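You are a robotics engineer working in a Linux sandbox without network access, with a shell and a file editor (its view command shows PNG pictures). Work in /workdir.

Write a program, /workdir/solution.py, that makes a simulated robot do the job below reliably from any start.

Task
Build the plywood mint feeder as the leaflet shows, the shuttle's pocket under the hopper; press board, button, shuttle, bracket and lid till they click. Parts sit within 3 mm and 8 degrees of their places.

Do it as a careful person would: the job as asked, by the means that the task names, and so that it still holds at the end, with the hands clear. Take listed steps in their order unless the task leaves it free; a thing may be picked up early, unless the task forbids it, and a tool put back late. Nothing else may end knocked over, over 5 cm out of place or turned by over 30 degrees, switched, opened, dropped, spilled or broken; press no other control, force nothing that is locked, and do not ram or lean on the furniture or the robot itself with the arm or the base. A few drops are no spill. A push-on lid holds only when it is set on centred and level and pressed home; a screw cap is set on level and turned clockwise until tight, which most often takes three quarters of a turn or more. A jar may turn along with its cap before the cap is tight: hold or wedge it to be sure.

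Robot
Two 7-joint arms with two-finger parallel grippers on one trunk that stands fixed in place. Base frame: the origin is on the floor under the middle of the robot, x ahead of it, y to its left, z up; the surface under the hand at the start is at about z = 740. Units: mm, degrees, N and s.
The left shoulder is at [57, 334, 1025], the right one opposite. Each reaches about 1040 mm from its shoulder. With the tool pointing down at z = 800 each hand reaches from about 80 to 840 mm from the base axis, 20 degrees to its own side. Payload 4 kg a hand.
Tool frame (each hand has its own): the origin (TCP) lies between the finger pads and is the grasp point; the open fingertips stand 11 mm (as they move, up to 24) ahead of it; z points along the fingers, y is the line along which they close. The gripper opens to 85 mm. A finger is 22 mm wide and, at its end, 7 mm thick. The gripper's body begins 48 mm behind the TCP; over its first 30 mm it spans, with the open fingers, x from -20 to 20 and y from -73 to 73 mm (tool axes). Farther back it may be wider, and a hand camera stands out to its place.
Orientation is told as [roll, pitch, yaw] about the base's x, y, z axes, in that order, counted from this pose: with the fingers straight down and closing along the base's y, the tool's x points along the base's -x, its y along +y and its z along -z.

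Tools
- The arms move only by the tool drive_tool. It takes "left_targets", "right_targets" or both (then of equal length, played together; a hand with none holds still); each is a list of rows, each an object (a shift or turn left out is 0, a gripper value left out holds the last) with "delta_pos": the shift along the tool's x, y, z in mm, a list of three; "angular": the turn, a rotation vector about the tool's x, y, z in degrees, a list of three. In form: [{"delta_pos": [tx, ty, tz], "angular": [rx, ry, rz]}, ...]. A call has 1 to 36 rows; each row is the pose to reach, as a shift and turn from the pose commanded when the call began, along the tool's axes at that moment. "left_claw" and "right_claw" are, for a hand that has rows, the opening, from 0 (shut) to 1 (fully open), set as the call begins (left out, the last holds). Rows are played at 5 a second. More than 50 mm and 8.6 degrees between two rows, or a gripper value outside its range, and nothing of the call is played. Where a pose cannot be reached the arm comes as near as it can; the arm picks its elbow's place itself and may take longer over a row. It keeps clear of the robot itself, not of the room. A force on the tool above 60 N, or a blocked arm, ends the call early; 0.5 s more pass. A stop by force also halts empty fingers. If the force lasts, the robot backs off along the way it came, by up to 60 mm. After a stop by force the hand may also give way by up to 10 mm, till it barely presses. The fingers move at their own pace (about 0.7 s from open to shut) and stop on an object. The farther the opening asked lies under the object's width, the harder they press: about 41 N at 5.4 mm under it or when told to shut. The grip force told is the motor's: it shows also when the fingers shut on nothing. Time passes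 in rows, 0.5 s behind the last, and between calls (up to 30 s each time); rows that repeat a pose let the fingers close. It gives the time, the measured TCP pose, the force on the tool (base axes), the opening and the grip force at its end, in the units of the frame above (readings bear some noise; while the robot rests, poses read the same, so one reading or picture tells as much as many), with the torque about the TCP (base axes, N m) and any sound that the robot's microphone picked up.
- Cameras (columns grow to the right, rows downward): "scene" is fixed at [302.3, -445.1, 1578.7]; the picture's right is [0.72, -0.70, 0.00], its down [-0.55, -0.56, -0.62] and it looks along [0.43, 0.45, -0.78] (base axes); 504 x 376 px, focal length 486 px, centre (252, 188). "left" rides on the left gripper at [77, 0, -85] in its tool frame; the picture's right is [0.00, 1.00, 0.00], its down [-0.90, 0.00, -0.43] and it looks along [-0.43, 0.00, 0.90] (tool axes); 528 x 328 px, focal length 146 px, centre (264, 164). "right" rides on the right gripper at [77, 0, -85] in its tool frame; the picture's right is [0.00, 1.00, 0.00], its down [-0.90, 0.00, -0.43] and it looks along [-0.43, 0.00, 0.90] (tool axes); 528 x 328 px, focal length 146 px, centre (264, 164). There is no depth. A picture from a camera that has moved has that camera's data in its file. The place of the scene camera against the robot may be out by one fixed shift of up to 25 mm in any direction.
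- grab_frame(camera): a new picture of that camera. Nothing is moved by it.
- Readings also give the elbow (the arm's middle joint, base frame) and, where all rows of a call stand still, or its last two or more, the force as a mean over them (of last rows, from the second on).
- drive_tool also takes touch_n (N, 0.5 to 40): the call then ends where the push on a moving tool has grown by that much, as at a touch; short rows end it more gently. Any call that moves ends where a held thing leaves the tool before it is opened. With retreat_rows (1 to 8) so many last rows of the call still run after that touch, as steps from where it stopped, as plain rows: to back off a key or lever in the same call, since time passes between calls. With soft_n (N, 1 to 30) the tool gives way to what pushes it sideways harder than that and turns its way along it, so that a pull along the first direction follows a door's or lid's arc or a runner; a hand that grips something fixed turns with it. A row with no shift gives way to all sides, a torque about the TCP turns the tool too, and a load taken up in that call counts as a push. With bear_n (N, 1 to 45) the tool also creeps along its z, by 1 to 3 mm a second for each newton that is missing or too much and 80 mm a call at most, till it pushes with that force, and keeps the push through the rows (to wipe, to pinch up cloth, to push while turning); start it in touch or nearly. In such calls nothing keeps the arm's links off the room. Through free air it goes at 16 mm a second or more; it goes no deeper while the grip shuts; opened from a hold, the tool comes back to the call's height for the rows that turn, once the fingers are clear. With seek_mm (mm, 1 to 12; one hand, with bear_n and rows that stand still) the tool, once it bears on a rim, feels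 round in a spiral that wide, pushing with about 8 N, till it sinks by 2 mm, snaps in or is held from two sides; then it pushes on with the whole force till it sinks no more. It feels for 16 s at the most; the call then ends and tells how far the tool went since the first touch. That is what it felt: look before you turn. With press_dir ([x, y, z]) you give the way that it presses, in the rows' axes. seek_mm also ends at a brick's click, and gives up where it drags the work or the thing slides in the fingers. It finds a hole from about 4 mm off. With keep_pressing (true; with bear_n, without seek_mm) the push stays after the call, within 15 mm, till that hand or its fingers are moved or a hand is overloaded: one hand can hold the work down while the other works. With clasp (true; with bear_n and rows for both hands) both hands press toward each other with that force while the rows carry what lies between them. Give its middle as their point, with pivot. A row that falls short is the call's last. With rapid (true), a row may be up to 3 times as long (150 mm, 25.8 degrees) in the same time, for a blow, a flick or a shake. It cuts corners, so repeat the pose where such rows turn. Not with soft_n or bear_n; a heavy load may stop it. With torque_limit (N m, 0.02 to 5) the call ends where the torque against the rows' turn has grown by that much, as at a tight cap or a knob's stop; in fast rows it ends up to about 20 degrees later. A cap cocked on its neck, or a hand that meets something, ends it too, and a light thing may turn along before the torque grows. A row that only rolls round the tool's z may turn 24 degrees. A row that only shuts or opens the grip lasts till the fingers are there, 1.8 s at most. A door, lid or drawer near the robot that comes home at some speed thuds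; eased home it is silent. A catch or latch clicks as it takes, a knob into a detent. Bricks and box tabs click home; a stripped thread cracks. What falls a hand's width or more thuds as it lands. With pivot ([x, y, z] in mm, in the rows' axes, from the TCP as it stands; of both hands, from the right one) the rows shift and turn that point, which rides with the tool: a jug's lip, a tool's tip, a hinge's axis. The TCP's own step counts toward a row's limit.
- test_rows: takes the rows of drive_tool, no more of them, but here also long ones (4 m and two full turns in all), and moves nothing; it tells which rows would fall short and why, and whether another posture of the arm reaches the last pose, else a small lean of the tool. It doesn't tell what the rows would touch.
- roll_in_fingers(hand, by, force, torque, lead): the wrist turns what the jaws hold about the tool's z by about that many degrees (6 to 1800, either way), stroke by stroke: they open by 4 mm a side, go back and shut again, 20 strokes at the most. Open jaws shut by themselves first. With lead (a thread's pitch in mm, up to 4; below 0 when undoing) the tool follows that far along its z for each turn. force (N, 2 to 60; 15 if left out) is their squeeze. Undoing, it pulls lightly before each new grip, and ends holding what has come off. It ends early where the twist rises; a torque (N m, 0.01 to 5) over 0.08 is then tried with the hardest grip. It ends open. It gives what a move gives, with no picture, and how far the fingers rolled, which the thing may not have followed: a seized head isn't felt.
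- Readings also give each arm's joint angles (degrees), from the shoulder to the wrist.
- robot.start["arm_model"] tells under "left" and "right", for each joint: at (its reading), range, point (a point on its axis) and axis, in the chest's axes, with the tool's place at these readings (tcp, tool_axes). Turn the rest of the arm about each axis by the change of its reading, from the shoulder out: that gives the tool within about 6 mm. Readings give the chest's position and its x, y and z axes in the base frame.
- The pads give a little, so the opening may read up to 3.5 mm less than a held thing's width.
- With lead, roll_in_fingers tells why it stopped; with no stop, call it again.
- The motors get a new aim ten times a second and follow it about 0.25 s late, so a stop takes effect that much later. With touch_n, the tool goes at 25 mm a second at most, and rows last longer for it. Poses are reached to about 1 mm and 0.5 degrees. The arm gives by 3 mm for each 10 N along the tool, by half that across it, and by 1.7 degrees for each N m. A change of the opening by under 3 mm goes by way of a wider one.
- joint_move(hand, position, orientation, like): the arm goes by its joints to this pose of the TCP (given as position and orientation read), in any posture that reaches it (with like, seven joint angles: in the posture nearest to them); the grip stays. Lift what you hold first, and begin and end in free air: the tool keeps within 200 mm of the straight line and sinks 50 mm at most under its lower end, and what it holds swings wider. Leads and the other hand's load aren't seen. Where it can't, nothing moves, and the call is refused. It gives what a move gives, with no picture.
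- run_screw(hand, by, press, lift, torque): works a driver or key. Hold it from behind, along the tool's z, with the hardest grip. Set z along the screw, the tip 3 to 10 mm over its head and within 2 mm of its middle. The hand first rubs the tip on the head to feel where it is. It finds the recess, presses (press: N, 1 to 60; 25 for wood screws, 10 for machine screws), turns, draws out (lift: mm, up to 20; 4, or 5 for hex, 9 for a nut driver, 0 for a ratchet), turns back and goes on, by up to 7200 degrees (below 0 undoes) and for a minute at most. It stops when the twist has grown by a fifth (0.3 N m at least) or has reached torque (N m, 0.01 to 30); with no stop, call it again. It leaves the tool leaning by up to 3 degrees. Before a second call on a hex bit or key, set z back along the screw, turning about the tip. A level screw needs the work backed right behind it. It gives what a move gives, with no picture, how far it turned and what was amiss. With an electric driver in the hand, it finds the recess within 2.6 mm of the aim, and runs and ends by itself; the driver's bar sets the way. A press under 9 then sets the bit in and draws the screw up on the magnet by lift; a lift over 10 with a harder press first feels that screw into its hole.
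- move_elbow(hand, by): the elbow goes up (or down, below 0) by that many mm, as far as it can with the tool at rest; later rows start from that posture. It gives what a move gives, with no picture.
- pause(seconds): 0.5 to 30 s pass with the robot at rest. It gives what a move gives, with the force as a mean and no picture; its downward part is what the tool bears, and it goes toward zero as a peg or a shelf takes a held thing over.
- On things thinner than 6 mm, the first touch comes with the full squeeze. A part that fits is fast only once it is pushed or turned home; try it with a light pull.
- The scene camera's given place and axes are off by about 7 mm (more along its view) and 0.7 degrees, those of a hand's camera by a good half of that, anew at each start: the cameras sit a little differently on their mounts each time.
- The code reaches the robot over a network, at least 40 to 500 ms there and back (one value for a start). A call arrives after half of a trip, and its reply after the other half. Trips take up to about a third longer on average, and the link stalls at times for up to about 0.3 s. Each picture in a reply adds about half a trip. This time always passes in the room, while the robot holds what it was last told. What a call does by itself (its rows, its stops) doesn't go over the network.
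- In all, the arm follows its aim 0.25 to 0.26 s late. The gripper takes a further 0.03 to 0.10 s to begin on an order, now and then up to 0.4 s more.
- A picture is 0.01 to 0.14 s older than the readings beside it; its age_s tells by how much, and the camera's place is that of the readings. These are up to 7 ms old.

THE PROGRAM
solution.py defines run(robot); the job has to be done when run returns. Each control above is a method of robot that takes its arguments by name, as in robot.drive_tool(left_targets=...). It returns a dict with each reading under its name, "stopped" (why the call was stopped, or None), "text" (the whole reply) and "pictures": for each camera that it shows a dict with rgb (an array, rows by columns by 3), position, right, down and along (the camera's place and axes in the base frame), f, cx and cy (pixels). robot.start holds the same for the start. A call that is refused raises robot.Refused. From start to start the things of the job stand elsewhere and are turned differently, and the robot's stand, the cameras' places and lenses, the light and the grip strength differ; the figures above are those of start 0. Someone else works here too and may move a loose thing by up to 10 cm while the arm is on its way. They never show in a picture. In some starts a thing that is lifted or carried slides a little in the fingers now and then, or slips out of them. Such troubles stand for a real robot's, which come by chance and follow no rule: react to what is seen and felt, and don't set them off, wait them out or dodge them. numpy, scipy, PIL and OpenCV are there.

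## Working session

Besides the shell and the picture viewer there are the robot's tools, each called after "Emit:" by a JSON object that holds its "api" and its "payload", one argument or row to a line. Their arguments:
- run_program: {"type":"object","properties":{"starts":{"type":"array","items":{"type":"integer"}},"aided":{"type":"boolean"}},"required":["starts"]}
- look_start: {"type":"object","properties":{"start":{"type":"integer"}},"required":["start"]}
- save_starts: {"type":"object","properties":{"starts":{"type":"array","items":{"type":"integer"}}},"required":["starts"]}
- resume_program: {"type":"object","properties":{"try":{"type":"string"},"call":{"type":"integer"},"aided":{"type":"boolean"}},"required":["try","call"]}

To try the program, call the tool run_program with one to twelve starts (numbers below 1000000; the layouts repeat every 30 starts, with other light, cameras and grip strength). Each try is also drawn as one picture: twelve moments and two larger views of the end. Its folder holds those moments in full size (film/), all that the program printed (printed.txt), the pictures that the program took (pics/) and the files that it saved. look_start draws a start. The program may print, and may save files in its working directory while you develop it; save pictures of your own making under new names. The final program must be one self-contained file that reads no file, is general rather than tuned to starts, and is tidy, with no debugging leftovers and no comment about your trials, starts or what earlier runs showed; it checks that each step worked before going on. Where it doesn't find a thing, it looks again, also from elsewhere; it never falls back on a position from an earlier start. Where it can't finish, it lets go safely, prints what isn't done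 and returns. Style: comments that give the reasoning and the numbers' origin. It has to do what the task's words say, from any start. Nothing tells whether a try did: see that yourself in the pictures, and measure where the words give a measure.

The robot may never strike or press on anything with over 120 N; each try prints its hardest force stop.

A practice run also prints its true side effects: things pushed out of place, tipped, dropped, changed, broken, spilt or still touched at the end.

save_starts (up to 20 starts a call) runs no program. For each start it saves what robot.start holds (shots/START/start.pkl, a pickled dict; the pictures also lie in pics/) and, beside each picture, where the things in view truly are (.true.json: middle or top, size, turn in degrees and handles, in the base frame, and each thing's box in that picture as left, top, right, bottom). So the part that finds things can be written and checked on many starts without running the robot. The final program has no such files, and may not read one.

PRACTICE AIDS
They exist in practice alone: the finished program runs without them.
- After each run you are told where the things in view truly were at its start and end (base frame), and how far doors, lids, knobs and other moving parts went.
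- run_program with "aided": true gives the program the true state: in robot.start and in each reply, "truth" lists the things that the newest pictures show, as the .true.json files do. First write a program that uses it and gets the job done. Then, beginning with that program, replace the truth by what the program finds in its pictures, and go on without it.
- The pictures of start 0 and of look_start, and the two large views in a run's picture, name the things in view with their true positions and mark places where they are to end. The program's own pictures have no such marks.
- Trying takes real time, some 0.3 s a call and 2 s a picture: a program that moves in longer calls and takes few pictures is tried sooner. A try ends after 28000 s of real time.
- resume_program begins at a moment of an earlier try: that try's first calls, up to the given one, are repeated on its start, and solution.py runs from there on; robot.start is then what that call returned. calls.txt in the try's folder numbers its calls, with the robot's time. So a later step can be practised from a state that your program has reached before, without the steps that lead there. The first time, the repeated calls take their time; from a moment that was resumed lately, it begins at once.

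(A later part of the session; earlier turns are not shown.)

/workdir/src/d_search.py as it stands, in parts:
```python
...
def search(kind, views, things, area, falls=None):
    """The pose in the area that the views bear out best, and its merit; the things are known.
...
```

```bash
cd /workdir; python3 dev/ev.py 025; echo; grep -n "tube" runs/025_start45/log.txt | head -1; awk '/take tube/{c++} c>=1' runs/025_start45/log.txt | grep -v "inspect \(b\|c\|s\|w\|d\)\|  base " | cut -c1-210 | head -70
```

```text
== 30 ok down 0; take servo 0/0 p0.0; down 0; take lid 0/0 p0.0;
== 31 ok !the base is not where it was! f:base 0.72 e1 t0/0; take board 0/0 p1.5; !the fingers did not close on the deck! f:deck 0.80 e1 t13/12; take deck 12/1 p5.5; down 0; take deck 0/0 p0.0;
== 32 ok !the shuttle does not look right in its place! f:shuttle 0.71 e1 t7/6; take shuttle 0/5 p0.0;
== 33 ok !the base is not where it was! f:base 0.86 e1 t0/0; take base 0/0 p0.0; down 0; take board 0/0 p0.0; down 0; take lid 0/0 p0.0;
== 35 ok 
== 37 ok 
== 39 BAD: ['servo True?'] 
== 41 ok down 0; take board 0/0 p0.0;
== 43 ok down 0; take deck 0/0 p0.0; 
  [393] slip f:deck 0.94 e1 t2/2; take deck 0/2 p0.0;
== 45 ok !the tube did not go into its place! down 0; !the tube is not where it was! f:tube 0.92 e1 t0/0; take tube 0/0 p0.0; !the tube does not look right in its place! f:tube 0.63 e1 t4/3; take tube 0/3 p0.0; !the tube does not look right in its place! f:tube 0.69 e0 t4/4; take tube 0/5 p0.0;
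== 47 ok !the base is not where it was! f:base 0.86 e1 t0/0; take base 30/30 p1.5; down 9; take bracket 15/6 p0.0;
== 49 ok 

9:[85/39] found tube 0.99
(v45)[512/229] take tube left tilt 0/0 pinch 0.0 w 28 cost 0.8 off [-0.4  0.4  0.1]
[513/231]   grip taken tube o 27.3 f 13.2 0.80 | 0.90 [-0.7 -0.3  0. ] [ 0.7 -1.3 -0. ] <T [ 0.4  0.9 -0.8] y0 t0/0>
(v46)[520/234]   grip hover tube o 26.7 f 10.5 0.10 | 0.15 [ 0.  -0.   4.9] [0. 0. 0.] | 0.14 [ 6.8 -0.  -0.3] [ 0.  4. -0.] <T [-0.2  0.8 11.3] y0 t1/0>
[524/236]   settled: [ 0.4  0.3 15.8] [ 0.  -0.1 -0.1] F [-0.9 -0.6 -0.6] o 26.7 
[526/237]     miss left [ 0.2 -0.2  9. ] 0.1 {'touch_n': 3}
[526/237]     reply left {'touch_n': 3} F [-0.4 -1.2 -0.7] {'stopped': "stopped in row 4 (left hand): the force on the tool changed by as much as was asked; the commanded pose now lies on the row's line, as far
[526/237]   lowered: [ 0.5  0.  12. ] [ 0.  -0.1 -0.2] F [-0.4 -1.2 -0.7] o 26.7 {'stopped': "stopped in row 4 (left hand): the force on the tool changed by as much as was asked; the commanded pose now lies on 
[529/240]   grip hover tube o 26.7 f 10.1 0.09 | 0.14 [ 0.  -0.   6.2] [-0.  0. -0.] | 0.32 [ 7.5  0.  -1.8] [-0.   0.4  0. ] <T [ 0.4  0.1 11.6] y0 t1/0>
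[532/241]   settled: [-0.2 -0.1 16.1] [-0.1  0.2  0.2] F [ 0.   0.9 -0.6] o 26.7 
[534/242]     miss left [-0.2 -0.3  7.9] 0.1 {'touch_n': 3}
[534/242]     reply left {'touch_n': 3} F [-0.8  0.4  0.2] {'stopped': "stopped in row 6 (left hand): the force on the tool changed by as much as was asked; the commanded pose now lies on the row's line, as far
[534/242]   lowered: [-0.5 -0.5 10.9] [-0.1  0.2  0.2] F [-0.8  0.4  0.2] o 26.7 {'stopped': "stopped in row 6 (left hand): the force on the tool changed by as much as was asked; the commanded pose now lies on 
[537/245]   grip hover tube o 26.7 f 10.2 0.07 | 0.13 [ 0. -0.  6.] [0. 0. 0.] | *0.38 [ 7.1  0.  -1.8] [ 0.  -0.6  0. ] <T [ 0.1  0.  11.2] y0 t1/0>
[540/246]     reply left {'touch_n': 5} F [-0.3  0.5  0. ] {'stopped': "stopped in row 4 (left hand): the force on the tool changed by as much as was asked; the commanded pose now lies on the row's line, as far
[540/246]   settled: [ 3.3  0.5 23.1] [ 0.1  0.4 -0. ] F [-0.3  0.5  0. ] o 26.7 
[543/247]     miss left [1.1 1.4 9.8] 0.1 {'touch_n': 3}
[543/247]     reply left {'touch_n': 3} F [0.1 0.1 0.4] {'stopped': "stopped in row 10 (left hand): the force on the tool changed by as much as was asked; the commanded pose now lies on the row's line, as far a
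[543/247]   lowered: [ 4.6  1.7 12.8] [ 0.2  0.5 -0. ] F [0.1 0.1 0.4] o 26.7 {'stopped': "stopped in row 10 (left hand): the force on the tool changed by as much as was asked; the commanded pose now lies on th
[546/250]   grip hover tube o 26.7 f 9.2 0.31 | 0.31 [-0.  -0.   0.2] [ 0. -0.  0.] | 0.44 [-2.5  0.   2. ] [ 0.  -2.1  0. ] <T [-7.4  0.7 12.6] y0 t1/0>
[548/251]     miss left [0.1 0.5 7.8] 0.3 {'touch_n': 5}
[548/251]     reply left {'touch_n': 5} F [ 0.  -0.8 -0.4] {'stopped': "stopped in row 3 (left hand): the force on the tool changed by as much as was asked; the commanded pose now lies on the row's line, as far
[548/251]   settled: [-1.3 -0.2 24.3] [-0.1 -0.3 -0.2] F [ 0.  -0.8 -0.4] o 26.4 
[550/252]     miss left [ 0.2 -0.7 20.3] 0.4 {'touch_n': 3}
[550/252]     reply left {'touch_n': 3} F [-0.8  0.3 -0.3] {'stopped': "stopped in row 3 (left hand): the force on the tool changed by as much as was asked; the commanded pose now lies on the row's line, as far
[550/252]   lowered: [-1.7 -0.7 23.2] [ 0.1  0.1 -0.2] F [-0.8  0.3 -0.3] o 26.4 {'stopped': "stopped in row 3 (left hand): the force on the tool changed by as much as was asked; the commanded pose now lies on 
[553/255]   grip hover tube o 26.4 f 9.6 0.23 | 0.27 [-0.  -0.  -0.7] [-0. -0.  0.] | 0.44 [-4.4  0.   4.4] [ 0.  -1.5  0. ] <T [-7.2  0.5 11. ] y0 t1/0>
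[556/256]     reply left {'touch_n': 5} F [0.1 0.3 0. ] {'stopped': "stopped in row 4 (left hand): the force on the tool changed by as much as was asked; the commanded pose now lies on the row's line, as far al
[556/256]   settled: [ 0.6  1.5 22.2] [-0.1 -0.3  0.3] F [0.1 0.3 0. ] o 27.0 
[557/257]     miss left [ 0.4  0.  18.8] 0.1 {'touch_n': 3}
[557/257]     reply left {'touch_n': 3} F [-0.7 -0.6 -0.2] {'stopped': "stopped in row 3 (left hand): the force on the tool changed by as much as was asked; the commanded pose now lies on the row's line, as far
[557/257]   lowered: [ 1.1  1.3 21.8] [-0.2 -0.4  0.3] F [-0.7 -0.6 -0.2] o 27.0 {'stopped': "stopped in row 3 (left hand): the force on the tool changed by as much as was asked; the commanded pose now lies on 
[560/260]   grip hover tube o 27.0 f 10.4 0.18 | *0.32 [-0.  -0.  -1.6] [ 0. -0.  0.] | 0.50 [-5.5  0.   5.4] [ 0.  -1.6  0. ] <T [-7.2  0.8  9.4] y0 t1/0>
[563/261]     reply left {'touch_n': 5} F [0.  0.4 1.6] {'stopped': "stopped in row 4 (left hand): the force on the tool changed by as much as was asked; the commanded pose now lies on the row's line, as far al
[563/261]   settled: [-1.  -2.1 22.2] [ 0.1  0.  -0.2] F [0.  0.4 1.6] o 27.0 
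[564/262]     miss left [ 0.  -0.1 19.1] 0.1 {'touch_n': 3}
[564/262]     reply left {'touch_n': 3} F [ 0.3 -1.4  1. ] {'stopped': "stopped in row 3 (left hand): the force on the tool changed by as much as was asked; the commanded pose now lies on the row's line, as far
[564/262]   lowered: [-1.2 -2.2 22. ] [ 0.1  0.1 -0.2] F [ 0.3 -1.4  1. ] o 27.0 {'stopped': "stopped in row 3 (left hand): the force on the tool changed by as much as was asked; the commanded pose now lies on 
[568/265]   grip hover tube o 27.0 f 10.3 0.28 | 0.29 [-0.  -0.  -0.1] [ 0. -0.  0.] | 0.47 [-5.5  0.   6.9] [ 0.  -1.5  0. ] <T [-6.7  0.1 10.9] y0 t1/0>
[570/266]     reply left {'touch_n': 5} F [-0.3  0.2  0.7] {'stopped': "stopped in row 4 (left hand): the force on the tool changed by as much as was asked; the commanded pose now lies on the row's line, as far
[570/266]   settled: [-1.2  1.4 22. ] [ 0.1  0.1 -0.1] F [-0.3  0.2  0.7] o 27.0 
[572/267]     miss left [ 0.  0. 19.] 0.0 {'touch_n': 3}
[572/267]     reply left {'touch_n': 3} F [ 0.  -0.1  0.7] {'stopped': "stopped in row 3 (left hand): the force on the tool changed by as much as was asked; the commanded pose now lies on the row's line, as far
[572/267]   lowered: [-1.2  1.4 22. ] [ 0.1  0.1 -0.1] F [ 0.  -0.1  0.7] o 27.0 {'stopped': "stopped in row 3 (left hand): the force on the tool changed by as much as was asked; the commanded pose now lies on 
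[575/270]   grip hover tube o 27.0 f 9.8 0.25 | 0.25 [-0.   0.   0.1] [ 0. -0.  0.] | 0.34 [-3.1  0.   5.2] [0.  0.3 0. ] <T [-7.4  0.8 10.3] y0 t1/0>
[577/271]     reply left {'touch_n': 5} F [-0.6 -0.3  1. ] {'stopped': "stopped in row 4 (left hand): the force on the tool changed by as much as was asked; the commanded pose now lies on the row's line, as far
[577/271]   settled: [ 1.2 -1.9 21.8] [ 0.1  0.1 -0.2] F [-0.6 -0.3  1. ] o 27.0 
[579/272]     miss left [ 0.  -0.1 18.8] 0.0 {'touch_n': 3}
[579/272]     reply left {'touch_n': 3} F [-0.2  0.2  0.4] {'stopped': "stopped in row 3 (left hand): the force on the tool changed by as much as was asked; the commanded pose now lies on the row's line, as far
[579/272]   lowered: [ 1.2 -2.  21.8] [ 0.1  0.1 -0.2] F [-0.2  0.2  0.4] o 27.0 {'stopped': "stopped in row 3 (left hand): the force on the tool changed by as much as was asked; the commanded pose now lies on 
[579/272] TROUBLE the tube did not go into its place
[585/275]   grip hover tube o 27.0 f 10.2 0.50 | 0.51 [-0.   0.  -0.3] [ 0. -0.  0.] | 0.96 [-7.1  0.   9.7] [ 0.  -1.5  0. ] <T [-7.8 -0.4 11.2] y0 t1/0>
(v55)[587/276]     reply left {'touch_n': 5} F [-0.5 -0.3  0.2] {'stopped': "stopped in row 4 (left hand): the force on the tool changed by as much as was asked; the commanded pose now lies on the row's line, a
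[590/277] set down tube lean 0 off [-0.7  0.2 11.2] force [-1.2 -0.5  3.8]
[594/280] confirm tube [0.21] moved [3.3 0. ] True <T [-4.8 -3.  -0.5] y0 t0/0>
(v56)[594/280] TROUBLE the tube is not where it was
[616/289] find again tube 0.92 (array([532.2, 254.9, 740. ]), 0, 0) <T [-0.2  0.1 -0.5] y0 t0/0>
[656/298] confirm tube [0.93, 0.83] moved [0.2 0. ] False <T [-0.3  0.2 -0.5] y0 t0/0>
(v63)[663/301] take tube left tilt 0/0 pinch 0.0 w 28 cost 0.6 off [-0.3  0.3  0.5]
[665/303]   grip taken tube o 27.9 f 12.6 0.87 | 1.03 [-0.8  0.5 -0. ] [-0.3 -0.9  0.6] <T [ 0.5  0.  -1.7] y0 t0/0>
(v64)[671/306]   grip hover tube o 27.9 f 13.0 0.72 | 0.72 [ 0.  -0.  -0.2] [ 0. -0.  0.] | 0.75 [ 1.3 -0.  -1.5] [ 0.   0.3 -0. ] <T [ 1.4  0.8 -1.3] y0 t0/0>
[674/307]   settled: [ 0.3  0.2 15.7] [ 0.1 -0.3 -0. ] F [ 0.1  0.4 -0.7] o 27.9 
[677/308]   lowered: [0.4 0.1 2.4] [ 0.1 -0.2 -0. ] F [ 0.9 -0.4  0.6] o 27.9 
[683/313]   seated tube 0.23 misfit 1.42 [-0.6 -4.4 -1.1] [-0.8 -1.3  1.4] <T [ 1.6 -1.2  0.1] y0 t4/1> <T [-0.9 -4.5 -1. ] y0 t4/0>
(v66)(v67)[683/313] TROUBLE the tube does not look right in its place
[702/320] find again tube 0.63 (array([416.4, 113.4, 826.6]), 27, 3) <T [ 0.8  1.  -0.1] y0 t4/3>
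[766/333] confirm tube [0.44, 0.31] moved [1.9 2.4] False <T [ 1.2  0.5 -0.1] y0 t4/3>
(v74)[772/335] take tube left tilt 0/3 pinch 0.0 w 28 cost 0.6 off [-0.4 -0.2 -0.2]
[774/337]   grip taken tube o 28.2 f 16.5 0.52 | 0.52 [0.3 0.4 0. ] [-0.4  0.4 -0.3] <T [ 0.7  0.6 -0.2] y0 t4/3>
(v75)[779/340]   grip hover tube o 28.2 f 16.9 0.59 | 0.60 [ 0.  -0.  -0.1] [-0.  0. -0.] | 0.63 [ 2.3 -0.  -4.2] [-0.  -0.8 -0. ] <T [1.3 0.6 0.1] y0 t2/0>
[781/341]   settled: [-0.5 -0.1 16.5] [-0.  -0.   0.2] F [ 0.4  0.2 -0.1] o 28.2 
```

```bash
cd /workdir; awk '/\[781\/341\]/{c++} c>=1' runs/025_start45/log.txt | grep -v "inspect \(bo\|bu\|c\|s\|w\|d\)\|  base \|miss left\|reply left" | cut -c1-190 | head -50; grep "bracket" runs/025_start45/log.txt | cut -c1-190 | head -12; grep -h "seated tube\|FINAL tube\|FINAL lid" runs/025_*/log.txt | sed 's/(v[0-9]*)//g' | cut -c1-150 | grep -v seated
```

```text
[781/341]   settled: [-0.5 -0.1 16.5] [-0.  -0.   0.2] F [ 0.4  0.2 -0.1] o 28.2 
[783/342]   lowered: [-0.1 -0.2 14.9] [-0.  -0.   0.2] F [-0.8 -0.7  0.7] o 28.2 {'stopped': "stopped in row 4 (left hand): the force on the tool changed by as much as was asked; the command
[786/345]   grip hover tube o 28.2 f 16.3 0.58 | 0.58 [ 0.  -0.  -0.1] [-0.  0. -0.] | 0.61 [ 2.8 -0.  -5.3] [-0.  -1.1  0. ] <T [ 1.   1.  -0.7] y0 t2/0>
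[789/346]   settled: [ 0.1 -0.4 16.1] [-0.  -0.  -0.3] F [ 0.2  0.  -0.1] o 28.2 
[790/347]   lowered: [ 0.9 -0.5 14.6] [-0.  -0.  -0.3] F [-0.6 -0.4  0.1] o 28.2 {'stopped': "stopped in row 3 (left hand): the force on the tool changed by as much as was asked; the command
[794/350]   grip hover tube o 28.2 f 15.8 0.52 | 0.53 [-0.  -0.  -0.2] [-0. -0. -0.] | 0.59 [ 3.  -0.  -6.8] [-0.  -2.3  0. ] <T [ 0.7  0.8 -0.6] y0 t2/0>
[796/351]   settled: [ 2.1  0.4 17. ] [0.1 0.  0.2] F [ 0.7 -0.3  0.5] o 28.2 
[798/352]   lowered: [ 1.5  0.3 14.4] [-0.  -0.   0.2] F [-0.3 -0.1 -0.2] o 28.2 {'stopped': "stopped in row 4 (left hand): the force on the tool changed by as much as was asked; the command
[801/355]   grip hover tube o 28.2 f 16.3 0.58 | 0.59 [ 0.  -0.  -0.2] [-0. -0.  0.] | 0.63 [ 1.8 -0.  -4.1] [-0.  -1.3 -0. ] <T [ 1.6  0.9 -0.3] y0 t2/0>
[804/356]   settled: [-1.7  0.2 16.3] [0.1 0.  0.2] F [-0.1 -1.1 -0.1] o 28.2 
[807/357]   lowered: [-1.4 -0.4  3.3] [0.1 0.  0.2] F [ 0.  -0.2 -0.4] o 28.2 
[813/362]   seated tube 0.14 misfit 1.41 [ 1.6 -3.   3.3] [-1.5  0.2  0. ] <T [-4.2 -3.9 -4.3] y0 t4/2> <T [-1.7 -4.7 -1. ] y0 t4/0>
(v80)(v81)[813/362] TROUBLE the tube does not look right in its place
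[833/369] find again tube 0.69 (array([416.9, 115.8, 826.8]), 28, 4) <T [-0.3 -0.2 -0.2] y0 t4/4>
[884/379]   inspect bracket 0.56 misfit 0.45 showing 408 <T [ 0.2 -0.1 -0.3] y-0 t4/4>
[904/383] confirm tube [0.47, 0.36] moved [1.9 1.5] False <T [-0.1 -1.  -0.1] y0 t4/5>
(v88)[910/385] take tube left tilt 0/5 pinch 0.0 w 28 cost 0.7 off [-0.1  0.3  0.1]
[912/387]   grip taken tube o 27.7 f 13.2 0.63 | 0.73 [0.1 0.  0. ] [1.3 0.3 0.2] <T [ 0.5 -0.4 -0.1] y0 t4/5>
(v89)[917/390]   grip hover tube o 27.7 f 13.2 0.71 | 0.73 [-0.   0.   0.2] [ 0.  0. -0.] | 0.75 [-0.6  0.   1.4] [ 0.   0.6 -0. ] <T [ 0.8  0.  -0.1] y0 t2/0>
[927/397]   settled: [-0.1 -0.4 16.9] [-0.5  0.2 -0. ] F [ 0.1 -0.2 -0.4] o 27.7 
[929/398]   lowered: [ 0.  -1.7 11.8] [-0.5  0.2 -0. ] F [0.3 0.2 2.5] o 27.7 {'stopped': "stopped in row 7 (left hand): the force on the tool changed by as much as was asked; the commanded 
[933/401]   grip hover tube o 27.7 f 13.0 0.71 | 0.73 [-0.   0.   0.2] [ 0.  0. -0.] | 0.74 [-0.3  0.   1.2] [ 0.   0.6 -0. ] <T [ 0.2 -0.4 -0.6] y0 t1/0>
[943/408]   settled: [ 1.1 -0.7 16.7] [ 0.1 -0.  -0.1] F [-0.2  0.3 -0.1] o 27.7 
[946/409]   lowered: [ 0.8 -0.4  3.2] [ 0.2  0.  -0.1] F [ 0.3  0.7 -0.9] o 27.7 
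[953/414]   seated tube 0.66 misfit 0.17 [ 0.3  1.  -0.1] [ 1.  -0.9  0.8] <T [ 0.7 -1.1  0.1] y0 t0/1> <T [ 0.3 -1.1 -0. ] y0 t0/0>
[968/420]   inspect bracket 0.51 misfit 0.47 showing 278 <T [-0.1 -0.6 -0. ] y-2 t0/3>
[968/420]   inspect tube 0.50 misfit 0.31 showing 314 <T [ 0.4 -0.5 -0.1] y0 t0/1>
[988/425] confirm lid [0.82] moved [0.4 0. ] False <T [0.6 0.3 0.1] y0 t0/0>
(v97)[992/427] take lid right tilt 0/0 pinch 0.0 w 34 cost 0.8 off [ 0.6  0.5 -0.2]
[994/429]   grip taken lid o 33.0 f 13.2 0.68 | 0.74 [-0.1 -0.1  0. ] [-0.   1.3  0.5] <T [ 0.2 -0.2 -0.3] y0 t0/0>
(v98)[1002/432]   grip hover lid o 33.0 f 13.7 0.51 | 0.54 [-0.   0.  -0.4] [ 0.  0. -0.] | 0.54 [-1.1  0.   1.9] [ 0.   1.7 -0. ] <T [ 0.9 -0.2 -0.5] y0 t0/0>
[1004/433]   settled: [ 0.2 -0.  12.1] [0.  0.1 0.3] F [-0.2 -0.5 -0.1] o 33.0 
[1007/434]   lowered: [ 0.2 -0.5  3.5] [0.  0.1 0.3] F [ 0.3  0.  -0.8] o 33.0 
[1013/439]   seated lid 0.82 misfit 0.50 [-0.9 -0.1  1.1] [-1.7 -1.3  1. ] <T [ 0.9 -0.3  0.5] y0 t0/2> <T [ 0.2 -0.9  1.6] y0 t0/0>
(v100)(v101)[1036/445] brace left [-0.2 -0.7 -0.7] [ 1.5 -0.1 -1. ] [-0.3  0.1 11.8] 
[1048/449] prod lid right 4 N [0.4 0.9 0.8] [ 0.3 -0.5  3.2] 
[1050/450] prod lid right 10 N [ 0.4  1.3 -0.6] [-1.   0.2  8.7] {'heard': 'snap'} 
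[1086/463]   inspect bracket 0.50 misfit 0.48 showing 266 <T [-0.  -0.1  0.3] y-1 t0/3>
[1086/463]   inspect tube 0.48 misfit 0.53 showing 77 <T [-0.4  0.1  0.5] y0 t0/1>
[1086/463]   inspect lid 0.83 misfit 0.43 showing 272 <T [-0.1 -0.   0.9] y0 t0/2>
[1097/465] FINAL base <T [-0.1  0.3 -0.5] y0 t0/0>
[1097/465] FINAL board True <T [-0.4 -0.  -0. ] y-1 t0/0>
[1097/465] FINAL button True <T [-0.2 -0.1  1.5] y0 t0/0>
[1097/465] FINAL cup True <T [ 0.   0.7 -0. ] y0 t0/0>
[1097/465] FINAL servo True <T [0.6 0.3 1. ] y0 t0/0>
[1097/465] FINAL wall True <T [ 0.8  0.  -0. ] y-1 t0/0>
[1097/465] FINAL wall True <T [ 0.7 -0.2 -0. ] y0 t0/0>
[1097/465] FINAL deck True <T [ 0.5 -0.5 -0. ] y-1 t0/0>
[1097/465] FINAL shuttle True <T [0.4 0.4 0.6] y0 t0/0>
[1097/465] FINAL bracket True <T [ 0.9 -0.7 -0.5] y0 t0/0>
[85/39] found bracket 0.62
[85/39] found bracket pad 0.68
(v39)(v40)[453/206] confirm bracket [0.59] moved [0.7 0.1] False <T [ 0.8  0.4 -0.1] y0 t8/8>
(v41)[457/208] take bracket right tilt 15/23 pinch 0.0 w 34 cost 1.1 off [-0.8  0.1  0.9]
[459/210]   grip taken bracket o 34.0 f 34.1 0.37 | 0.54 [ 0.8 -0.1 -0. ] [-0.   0.1  0.2] <T [ 1.9  0.2 -0.9] y-0 t8/8>
(v42)[471/214]   grip hover bracket o 34.0 f 34.0 0.69 | 0.69 [ 0.  -0.  -0.1] [ 0.  0. -0.] | 0.69 [ 0.2  0.  -0.4] [ 0.   0.4 -0. ] <T [ 1.2 -0.6 -0.7] y-0 t1/0>
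[483/221]   seated bracket 0.67 misfit 0.33 [ 0.7  0.3 -0.8] [-0.4 -0.2 -0.4] <T [-0.6 -0.4  0.2] y1 t0/0> <T [-0.2  0.1 -0.5] y0 t0/0>
[645/296]   inspect bracket 0.49 misfit 0.65 showing 835 <T [ 0.1 -0.9  1.7] y-1 t3/5>
[752/330]   inspect bracket 0.52 misfit 0.40 showing 386 <T [-0.1 -0.6 -0.1] y-1 t4/3>
[884/379]   inspect bracket 0.56 misfit 0.45 showing 408 <T [ 0.2 -0.1 -0.3] y-0 t4/4>
[968/420]   inspect bracket 0.51 misfit 0.47 showing 278 <T [-0.1 -0.6 -0. ] y-2 t0/3>
[1086/463]   inspect bracket 0.50 misfit 0.48 showing 266 <T [-0.  -0.1  0.3] y-1 t0/3>
[703/340] FINAL tube True <T [ 0.3 -0.6 -0. ] y0 t0/0>
[703/340] FINAL lid True <T [ 0.3 -0.6  0.6] y0 t0/0>
[756/345] FINAL tube True <T [-0.7  1.3 -0. ] y0 t0/0>
[756/345] FINAL lid True <T [-0.7  1.3  0.6] y0 t0/0>
[690/343] FINAL tube True <T [-0.7  0.7 -0. ] y0 t0/0>
[690/343] FINAL lid True <T [-0.7  0.7  0.6] y0 t0/0>
[764/375] FINAL tube True <T [ 0.2 -0.9  0. ] y0 t0/0>
[764/375] FINAL lid True <T [ 0.2 -0.9  0.6] y0 t0/0>
[666/315] FINAL tube True <T [-0.9 -1.2 -0. ] y0 t0/0>
[666/315] FINAL lid True <T [-0.9 -1.2  0.6] y0 t0/0>
[559/314] FINAL tube True <T [-0.6  0.2 -0. ] y0 t0/0>
[559/314] FINAL lid True <T [-0.6  0.2  0.6] y0 t0/0>
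[686/323] FINAL tube True <T [-0.4  1.1 -0. ] y0 t0/0>
[686/323] FINAL lid True <T [-0.4  1.1  0.6] y0 t0/0>
[626/324] FINAL tube True <T [-0.2 -1.5 -0. ] y0 t0/0>
[626/324] FINAL lid True <T [-0.2 -1.5  0.6] y0 t0/0>
[689/364] FINAL tube True <T [-0.2 -0.6 -0. ] y0 t0/0>
[689/364] FINAL lid True <T [-0.2 -0.6  0.6] y0 t0/0>
[1097/465] FINAL tube True <T [ 0.2 -0.8 -0. ] y0 t0/0>
[1097/465] FINAL lid True <T [ 0.2 -0.8  0.6] y0 t0/0>
[652/334] FINAL tube True <T [-0.2 -0.  -0. ] y0 t0/0>
[652/334] FINAL lid True <T [-0.2 -0.   0.6] y0 t0/0>
[685/320] FINAL tube True <T [-0.9 -0.8 -0. ] y0 t0/0>
[685/320] FINAL lid True <T [-0.9 -0.8  0.6] y0 t0/0>
```

```bash
cd /workdir; python3 dev/zoom.py 4 330 60 025_start45:tube:46 47 49 55 65 66 67 74 2>&1 | tail -3
```

```text
(no output)
```

View /tmp/a.png

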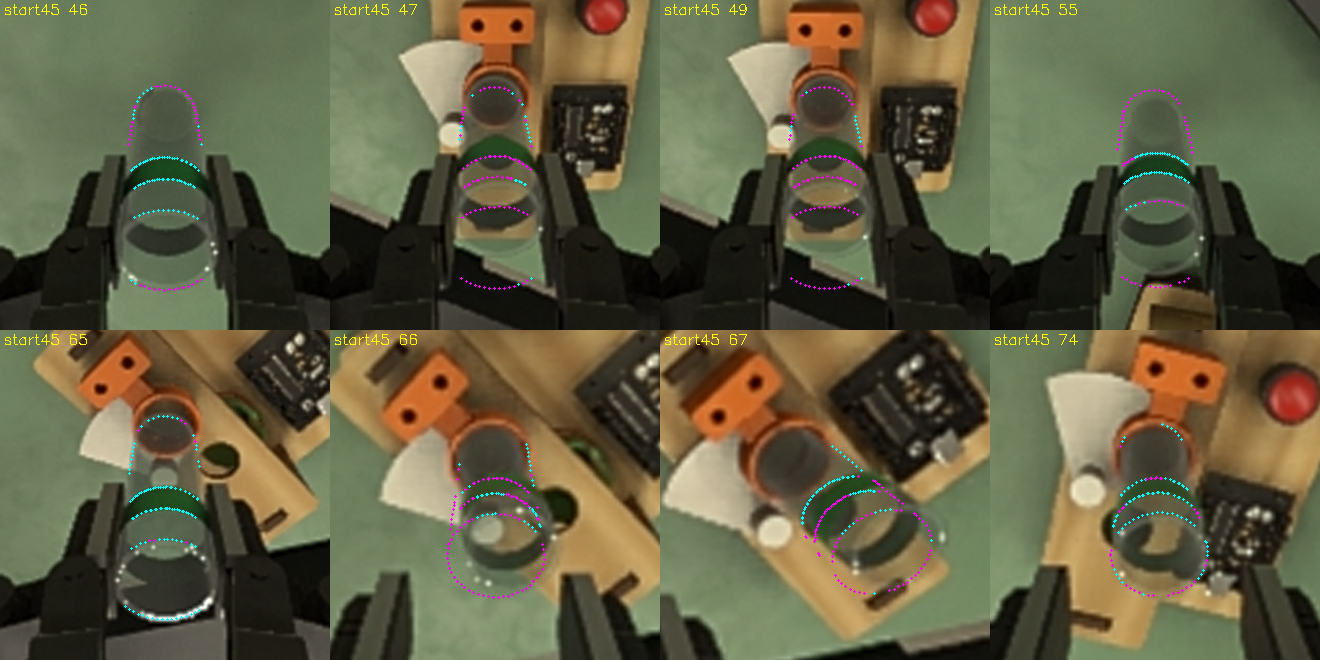

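```bash
cd /workdir; grep -n -o "^.\{0,22\}\|'heard': '[^']*'\|heard .*" runs/025_start45/log.txt | grep -B1 "heard" | grep -v '^--' | paste - - | cut -c1-200; awk '/take bracket/{c++} c>=1' runs/025_start45/log.txt | head -9 | cut -c1-200; grep -h "grip hover" runs/02[2-5]_*/log.txt | sed 's/(v[0-9]*)//g' | awk '{print}' | python3 -c "
import sys,re
for l in sys.stdin:
    m=re.search(r'<T \[(.*?)\]',l)
    if m:
        d=[float(x) for x in m[1].split()]
        if abs(d[2])>3 or '*' in l: print(l[:175].rstrip())
" | grep -v "\[5[2-9][0-9]/2[3-7]" | head -50
```

```text
23:[154/55]   10 N: [ 0.2	23:'heard': 'snap'
32:[200/77]   5 N: [0.2 0	32:'heard': 'snap'
86:[435/197]   5 N: [1.1 	86:'heard': 'snap'
95:[480/218]   5 N: [ 1.4	95:'heard': 'snap'
111:[534/242]     reply le	111:'heard': 'pop'
112:[534/242]   lowered: [	112:'heard': 'pop'
240:[929/398]     reply le	240:'heard': 'snap'
241:[929/398]   lowered: [	241:'heard': 'snap'
270:[1050/450] prod lid ri	270:'heard': 'snap'
(v41)[457/208] take bracket right tilt 15/23 pinch 0.0 w 34 cost 1.1 off [-0.8  0.1  0.9]
[459/210]   grip taken bracket o 34.0 f 34.1 0.37 | 0.54 [ 0.8 -0.1 -0. ] [-0.   0.1  0.2] <T [ 1.9  0.2 -0.9] y-0 t8/8>
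(v42)[471/214]   grip hover bracket o 34.0 f 34.0 0.69 | 0.69 [ 0.  -0.  -0.1] [ 0.  0. -0.] | 0.69 [ 0.2  0.  -0.4] [ 0.   0.4 -0. ] <T [ 1.2 -0.6 -0.7] y-0 t1/0>
(v43)[471/214]   base 0.78 shift [0.3 0.4] turn 0.17 <T [-0.9  0.5 -0.5] y0 t0/0>
[476/217]   settled: [ 0.4  0.1 11.6] [ 0.1 -0.1 -0. ] F [0.3 0.4 0.2] o 34.0 
[480/218]   5 N: [ 1.4  0.1 -0.3] [ 0.1 -0.3 -0. ] F [0.5 0.  5.1] o 34.0 {'heard': 'snap'} 
[483/221]   base 0.83 shift [-0.4 -0.2] turn -0.03 <T [-0.5  0.6 -0.5] y0 t0/0>
[483/221]   seated bracket 0.67 misfit 0.33 [ 0.7  0.3 -0.8] [-0.4 -0.2 -0.4] <T [-0.6 -0.4  0.2] y1 t0/0> <T [-0.2  0.1 -0.5] y0 t0/0>
(v44)[506/227] confirm tube [0.83] moved [0.5 0. ] False <T [ 0.1 -0.6 -0.5] y0 t0/0>
[332/163]   grip hover wall o 5.6 f 40.2 0.49 | *0.70 [-0.  -0.   3.8] [-0.  0. -0.] | 0.74 [-0.9 -0.   5.9] [-0.   0.4 -0. ] <T [-0.1 -0.2  2.9] y-0 t0/0>
[464/243]   grip hover bracket o 33.9 f 42.4 0.32 | 0.33 [-0.  -0.   1.1] [-0.  0.  0.] | *0.69 [-0.4 -0.   5.7] [0.  6.6 0. ] <T [0.7 0.4 3.2] y-0 t7/0>
[1004/495]   grip hover bracket o 34.1 f 29.7 0.20 | 0.38 [ 0.  -0.   3.3] [-0. -0.  0.] | *0.67 [ 0.7 -0.   2.5] [-0.  -4.5  0. ] <T [1.2 0.7 2.4] y0 t4/0>
[402/226]   grip hover shuttle o 14.4 f 23.3 0.14 | 0.15 [ 0.   0.  -0.7] [ 0. -0. -0.] | 0.15 [ 1.5  0.  -3.2] [-0.  -5.3  0. ] <T [2.5 0.9 5.6] y0 t21/1>
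[259/96]   grip hover board o 46.7 f 24.7 0.23 | 0.31 [-0.   0.  -2.5] [-0.  0.  0.] | *0.51 [-0.   0.  -1.4] [-0.   3.7  0. ] <T [-0.1  0.2 -0.2] y1 t0/0>
[119/51]   grip hover base o 18.3 f 21.2 0.59 | *0.74 [-0.  -0.   1.3] [0. 0. 0.] | 0.77 [-0.1 -0.   1.4] [0.  0.2 0. ] <T [-0.8 -0.2  0.4] y0 t0/0>
[274/133]   grip hover cup o 44.7 f 9.2 0.52 | *0.68 [-0. -0.  2.] [-0.  0. -0.] | 0.81 [-1.5 -0.   0.9] [-0.  -7.9 -0. ] <T [-0.7  0.8  0.8] y0 t3/0>
[921/406]   grip hover tube o 28.1 f 8.9 0.34 | 0.38 [ 0.  -0.   0.3] [ 0. -0. -0.] | 0.39 [ 0.6  0.  -0.7] [-0.  -1.4  0. ] <T [-40.5   0.4 -24.3] y0 t178/0>
[979/431]   grip hover tube o 28.0 f 10.2 0.01 | 0.29 [ 0.  -0.   4.8] [-0. -0. -0.] | *0.56 [-0.4 -0.   1.2] [-0.  -3.7 -0. ] <T [-3.5 -0.6  6. ] y0 t2/0>
[848/368]   grip hover shuttle o 14.5 f 23.9 0.23 | 0.21 [0.  0.  0.3] [ 0. -0.  0.] | *0.43 [-6.1 -0.   5.5] [0.  1.3 0. ] <T [-0.7  0.2 -0.5] y-0 t0/0>
[792/283]   grip hover wall o 58.9 f 24.3 0.26 | 0.26 [ 0.   0.  -0.3] [-0. -0.  0.] | 0.22 [-3.  -0.   3.1] [-0.  -0.1  0. ] <T [ 192.3   99.6 -213.6] y-72 t0/90>
[825/298]   grip hover wall o 58.1 f 25.1 0.13 | 0.13 [0.  0.  0.3] [-0. -0. -0.] | 0.14 [-1.  0.  1.] [-0.  -1.3  0. ] <T [-125.6 -271.    13.6] y73 t0/90>
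[1029/422]   grip hover shuttle o 14.6 f 29.8 0.27 | 0.21 [-0.  -0.  -2.2] [-0.  0.  0.] | *0.43 [-3.2  0.   2.6] [-0.   1.4  0. ] <T [ 1.7  0.4 -0.7] y1 t0/0>
[1038/427]   grip hover shuttle o 14.6 f 29.6 0.44 | 0.44 [-0.  0. -0.] [-0.  0.  0.] | 0.44 [-0.4  0.   0.4] [-0.  -0.1 -0. ] <T [ 4.8  1.1 -3.4] y1 t1/0>
[1067/445]   grip hover shuttle o 14.6 f 29.5 0.43 | 0.42 [-0.   0.  -0.1] [-0. -0. -0.] | 0.44 [-0.2  0.   0.1] [-0.  -0.1 -0. ] <T [ 4.   0.9 -3.4] y0 t1/0>
[1086/455]   grip hover shuttle o 14.6 f 30.6 0.37 | 0.37 [-0.   0.  -0.1] [-0. -0. -0.] | 0.37 [-0.1  0.   0. ] [-0.  -0.3 -0. ] <T [ 4.6  0.8 -3.6] y0 t2/0>
[1099/461]   grip hover shuttle o 14.6 f 30.1 0.33 | 0.33 [0.  0.  0.1] [-0. -0. -0.] | 0.34 [ 4.   0.  -4.4] [ 0.   0.4 -0. ] <T [ 4.3  1.1 -3.5] y1 t2/0>
[1311/586]   grip hover shuttle o 14.6 f 29.8 0.25 | *0.36 [-0.  -0.  -1.2] [-0.  0. -0.] | 0.37 [ 1.2 -0.  -2.3] [-0.   0.6 -0. ] <T [ 2.   0.3 -1.1] y1 t2/0>
[1422/650]   grip hover shuttle o 14.2 f 30.1 0.29 | *0.44 [-0.  -0.  -1.1] [-0.  0.  0.] | 0.43 [-0.2 -0.  -0.8] [0.  0.1 0. ] <T [ 1.2  0.5 -0.3] y1 t1/0>
[1532/714]   grip hover shuttle o 14.4 f 30.1 0.24 | *0.36 [-0.  -0.  -1.8] [-0. -0.  0.] | 0.39 [-2.4 -0.  -0. ] [-0.  -2.6  0. ] <T [ 1.2  0.4 -1.4] y-0 t1/0>
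[1597/749]   grip hover shuttle o 14.4 f 29.7 0.38 | *0.47 [ 0.  -0.   1.2] [ 0. -0.  0.] | 0.54 [ 1.8  0.  -1.4] [-0.   0.2 -0. ] <T [1.  0.6 0.6] y-0 t1/0>
[858/336]   grip hover servo o 12.0 f 24.8 0.25 | *0.42 [-0.  -0.   1.9] [-0.  0. -0.] | 0.40 [-0.3 -0.   2.4] [-0.   1.5 -0. ] <T [-0.9 -0.   1.8] y-0 t0/0>
[868/394]   grip hover lid o 31.9 f 7.0 0.63 | *0.77 [-0.  -0.  -0.8] [-0.  0.  0.] | 0.80 [ 0.6  0.  -1.5] [-0.   1.1  0. ] <T [ 3.5  0.2 -4.1] y0 t70/70>
[794/352]   grip hover wall o 58.3 f 23.1 0.69 | *0.79 [-0.  0.  1.] [-0. -0.  0.] | 0.82 [-0.1 -0.   1.2] [-0.  -1.1  0. ] <T [0.5 0.8 0.6] y1 t1/0>
[110/51]   grip hover base o 18.5 f 20.1 0.60 | *0.79 [-0.  -0.   1.1] [ 0.  0. -0.] | 0.79 [-0.  -0.   1.2] [ 0.  0. -0.] <T [-0.3  0.8  0.4] y0 t0/0>
[808/339]   grip hover wall o 5.8 f 20.5 0.34 | 0.38 [-0. -0.  1.] [-0. -0. -0.] | *0.59 [-3.6 -0.  10. ] [-0.   0.5 -0. ] <T [ 0.8  0.3 -0.7] y-0 t1/1>
[937/388]   grip hover wall o 5.9 f 20.4 0.55 | *0.65 [-0.  -0.   1.2] [ 0.  0. -0.] | 0.71 [-0.6  0.   4.1] [0. 1. 0.] <T [-1.6  0.3 -0.2] y0 t91/90>
[1232/509]   grip hover wall o 58.0 f 20.6 0.44 | 0.48 [-0.   0.  -0.5] [-0. -0.  0.] | 0.57 [ 2.2  0.  -2.8] [-0.  -3.9  0. ] <T [ 1.4  1.  -4.8] y-3 t45/46>
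[227/98]   grip hover board o 56.8 f 22.9 0.48 | *0.58 [-0.  -0.   1.2] [ 0. -0. -0.] | 0.59 [-0.2 -0.   1.5] [ 0.  -0.6 -0. ] <T [ 1.4 -0.7  0.4] y3 t1/0>
[1300/583]   grip hover lid o 32.9 f 7.2 0.65 | 0.73 [-0.  -0.  -0.6] [-0.  0.  0.] | 0.79 [ 0.8 -0.  -1.6] [-0.   1.2  0. ] <T [ 3.  -0.5 -3.2] y0 t70/71>
[1445/651]   grip hover lid o 33.5 f 9.8 0.55 | *0.67 [-0.   0.  -0.8] [0. 0. 0.] | 0.77 [-1.8 -0.   1.4] [ 0.  -2.1  0. ] <T [ 1.7  0.3 -1.2] y0 t6/0>
[134/49]   grip hover base o 18.5 f 38.0 0.10 | 0.46 [0.  0.  5.3] [-0. -0.  0.] | *0.66 [0.4 0.  5.4] [-0.  -0.9  0. ] <T [ 0.  -0.5  5.3] y0 t1/0>
[317/141]   grip hover servo o 11.9 f 37.7 0.11 | *0.36 [-0.  -0.   3.6] [-0.  0. -0.] | 0.33 [-1.8 -0.   4.4] [-0.   8.1  0. ] <T [ 0.3 -0.4  3.6] y-0 t0/0>
[395/208]   grip hover shuttle o 14.4 f 21.7 0.06 | 0.05 [-0.  -0.  -0.2] [-0.  0. -0.] | *0.26 [-4.8  0.   4.4] [0.  1.9 0. ] <T [ 0.9  0.3 -0.1] y1 t0/0>
[440/214]   grip hover wall o 6.0 f 40.8 0.58 | *0.68 [-0.  -0.   1.3] [-0. -0. -0.] | 0.78 [-1.5 -0.   3.6] [-0.  -0.3 -0. ] <T [-0.6  0.7  0.6] y-0 t1/0>
[346/156]   grip hover wall o 6.1 f 42.1 0.46 | *0.66 [-0.   0.   6.8] [0. 0. 0.] | 0.72 [-1.   0.   9.4] [0.  0.5 0. ] <T [-1.8 -0.8  6.7] y-0 t0/0>
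[144/51]   grip hover board o 54.0 f 33.6 0.15 | *0.37 [ 0.  -0.   4.5] [ 0. -0. -0.] | 0.48 [-0.9 -0.   5.6] [ 0. -3. -0.] <T [-0.5 -0.5  3.8] y-0 t3/0>
[251/110]   grip hover button o 30.9 f 37.8 0.34 | *0.45 [-0.   0.  -1.7] [ 0.  0. -0.] | 0.59 [-0.9  0.   0.4] [ 0.   2.8 -0. ] <T [-0.7  0.7 -0.4] y0 t0/0>
[575/302]   grip hover lid o 33.3 f 14.3 0.42 | *0.56 [-0.   0.  -0.9] [-0.  0. -0.] | 0.59 [-0.8  0.  -0.2] [-0.   1.3 -0. ] <T [-1.2  0.4 -1.1] y0 t1/0>
[458/216]   grip hover shuttle o 14.8 f 38.9 0.17 | 0.21 [0.  0.  1.1] [-0.  0. -0.] | *0.43 [-3.   0.   1.9] [-0.   3.8  0. ] <T [ 1.1  1.3 -0.4] y1 t0/0>
```

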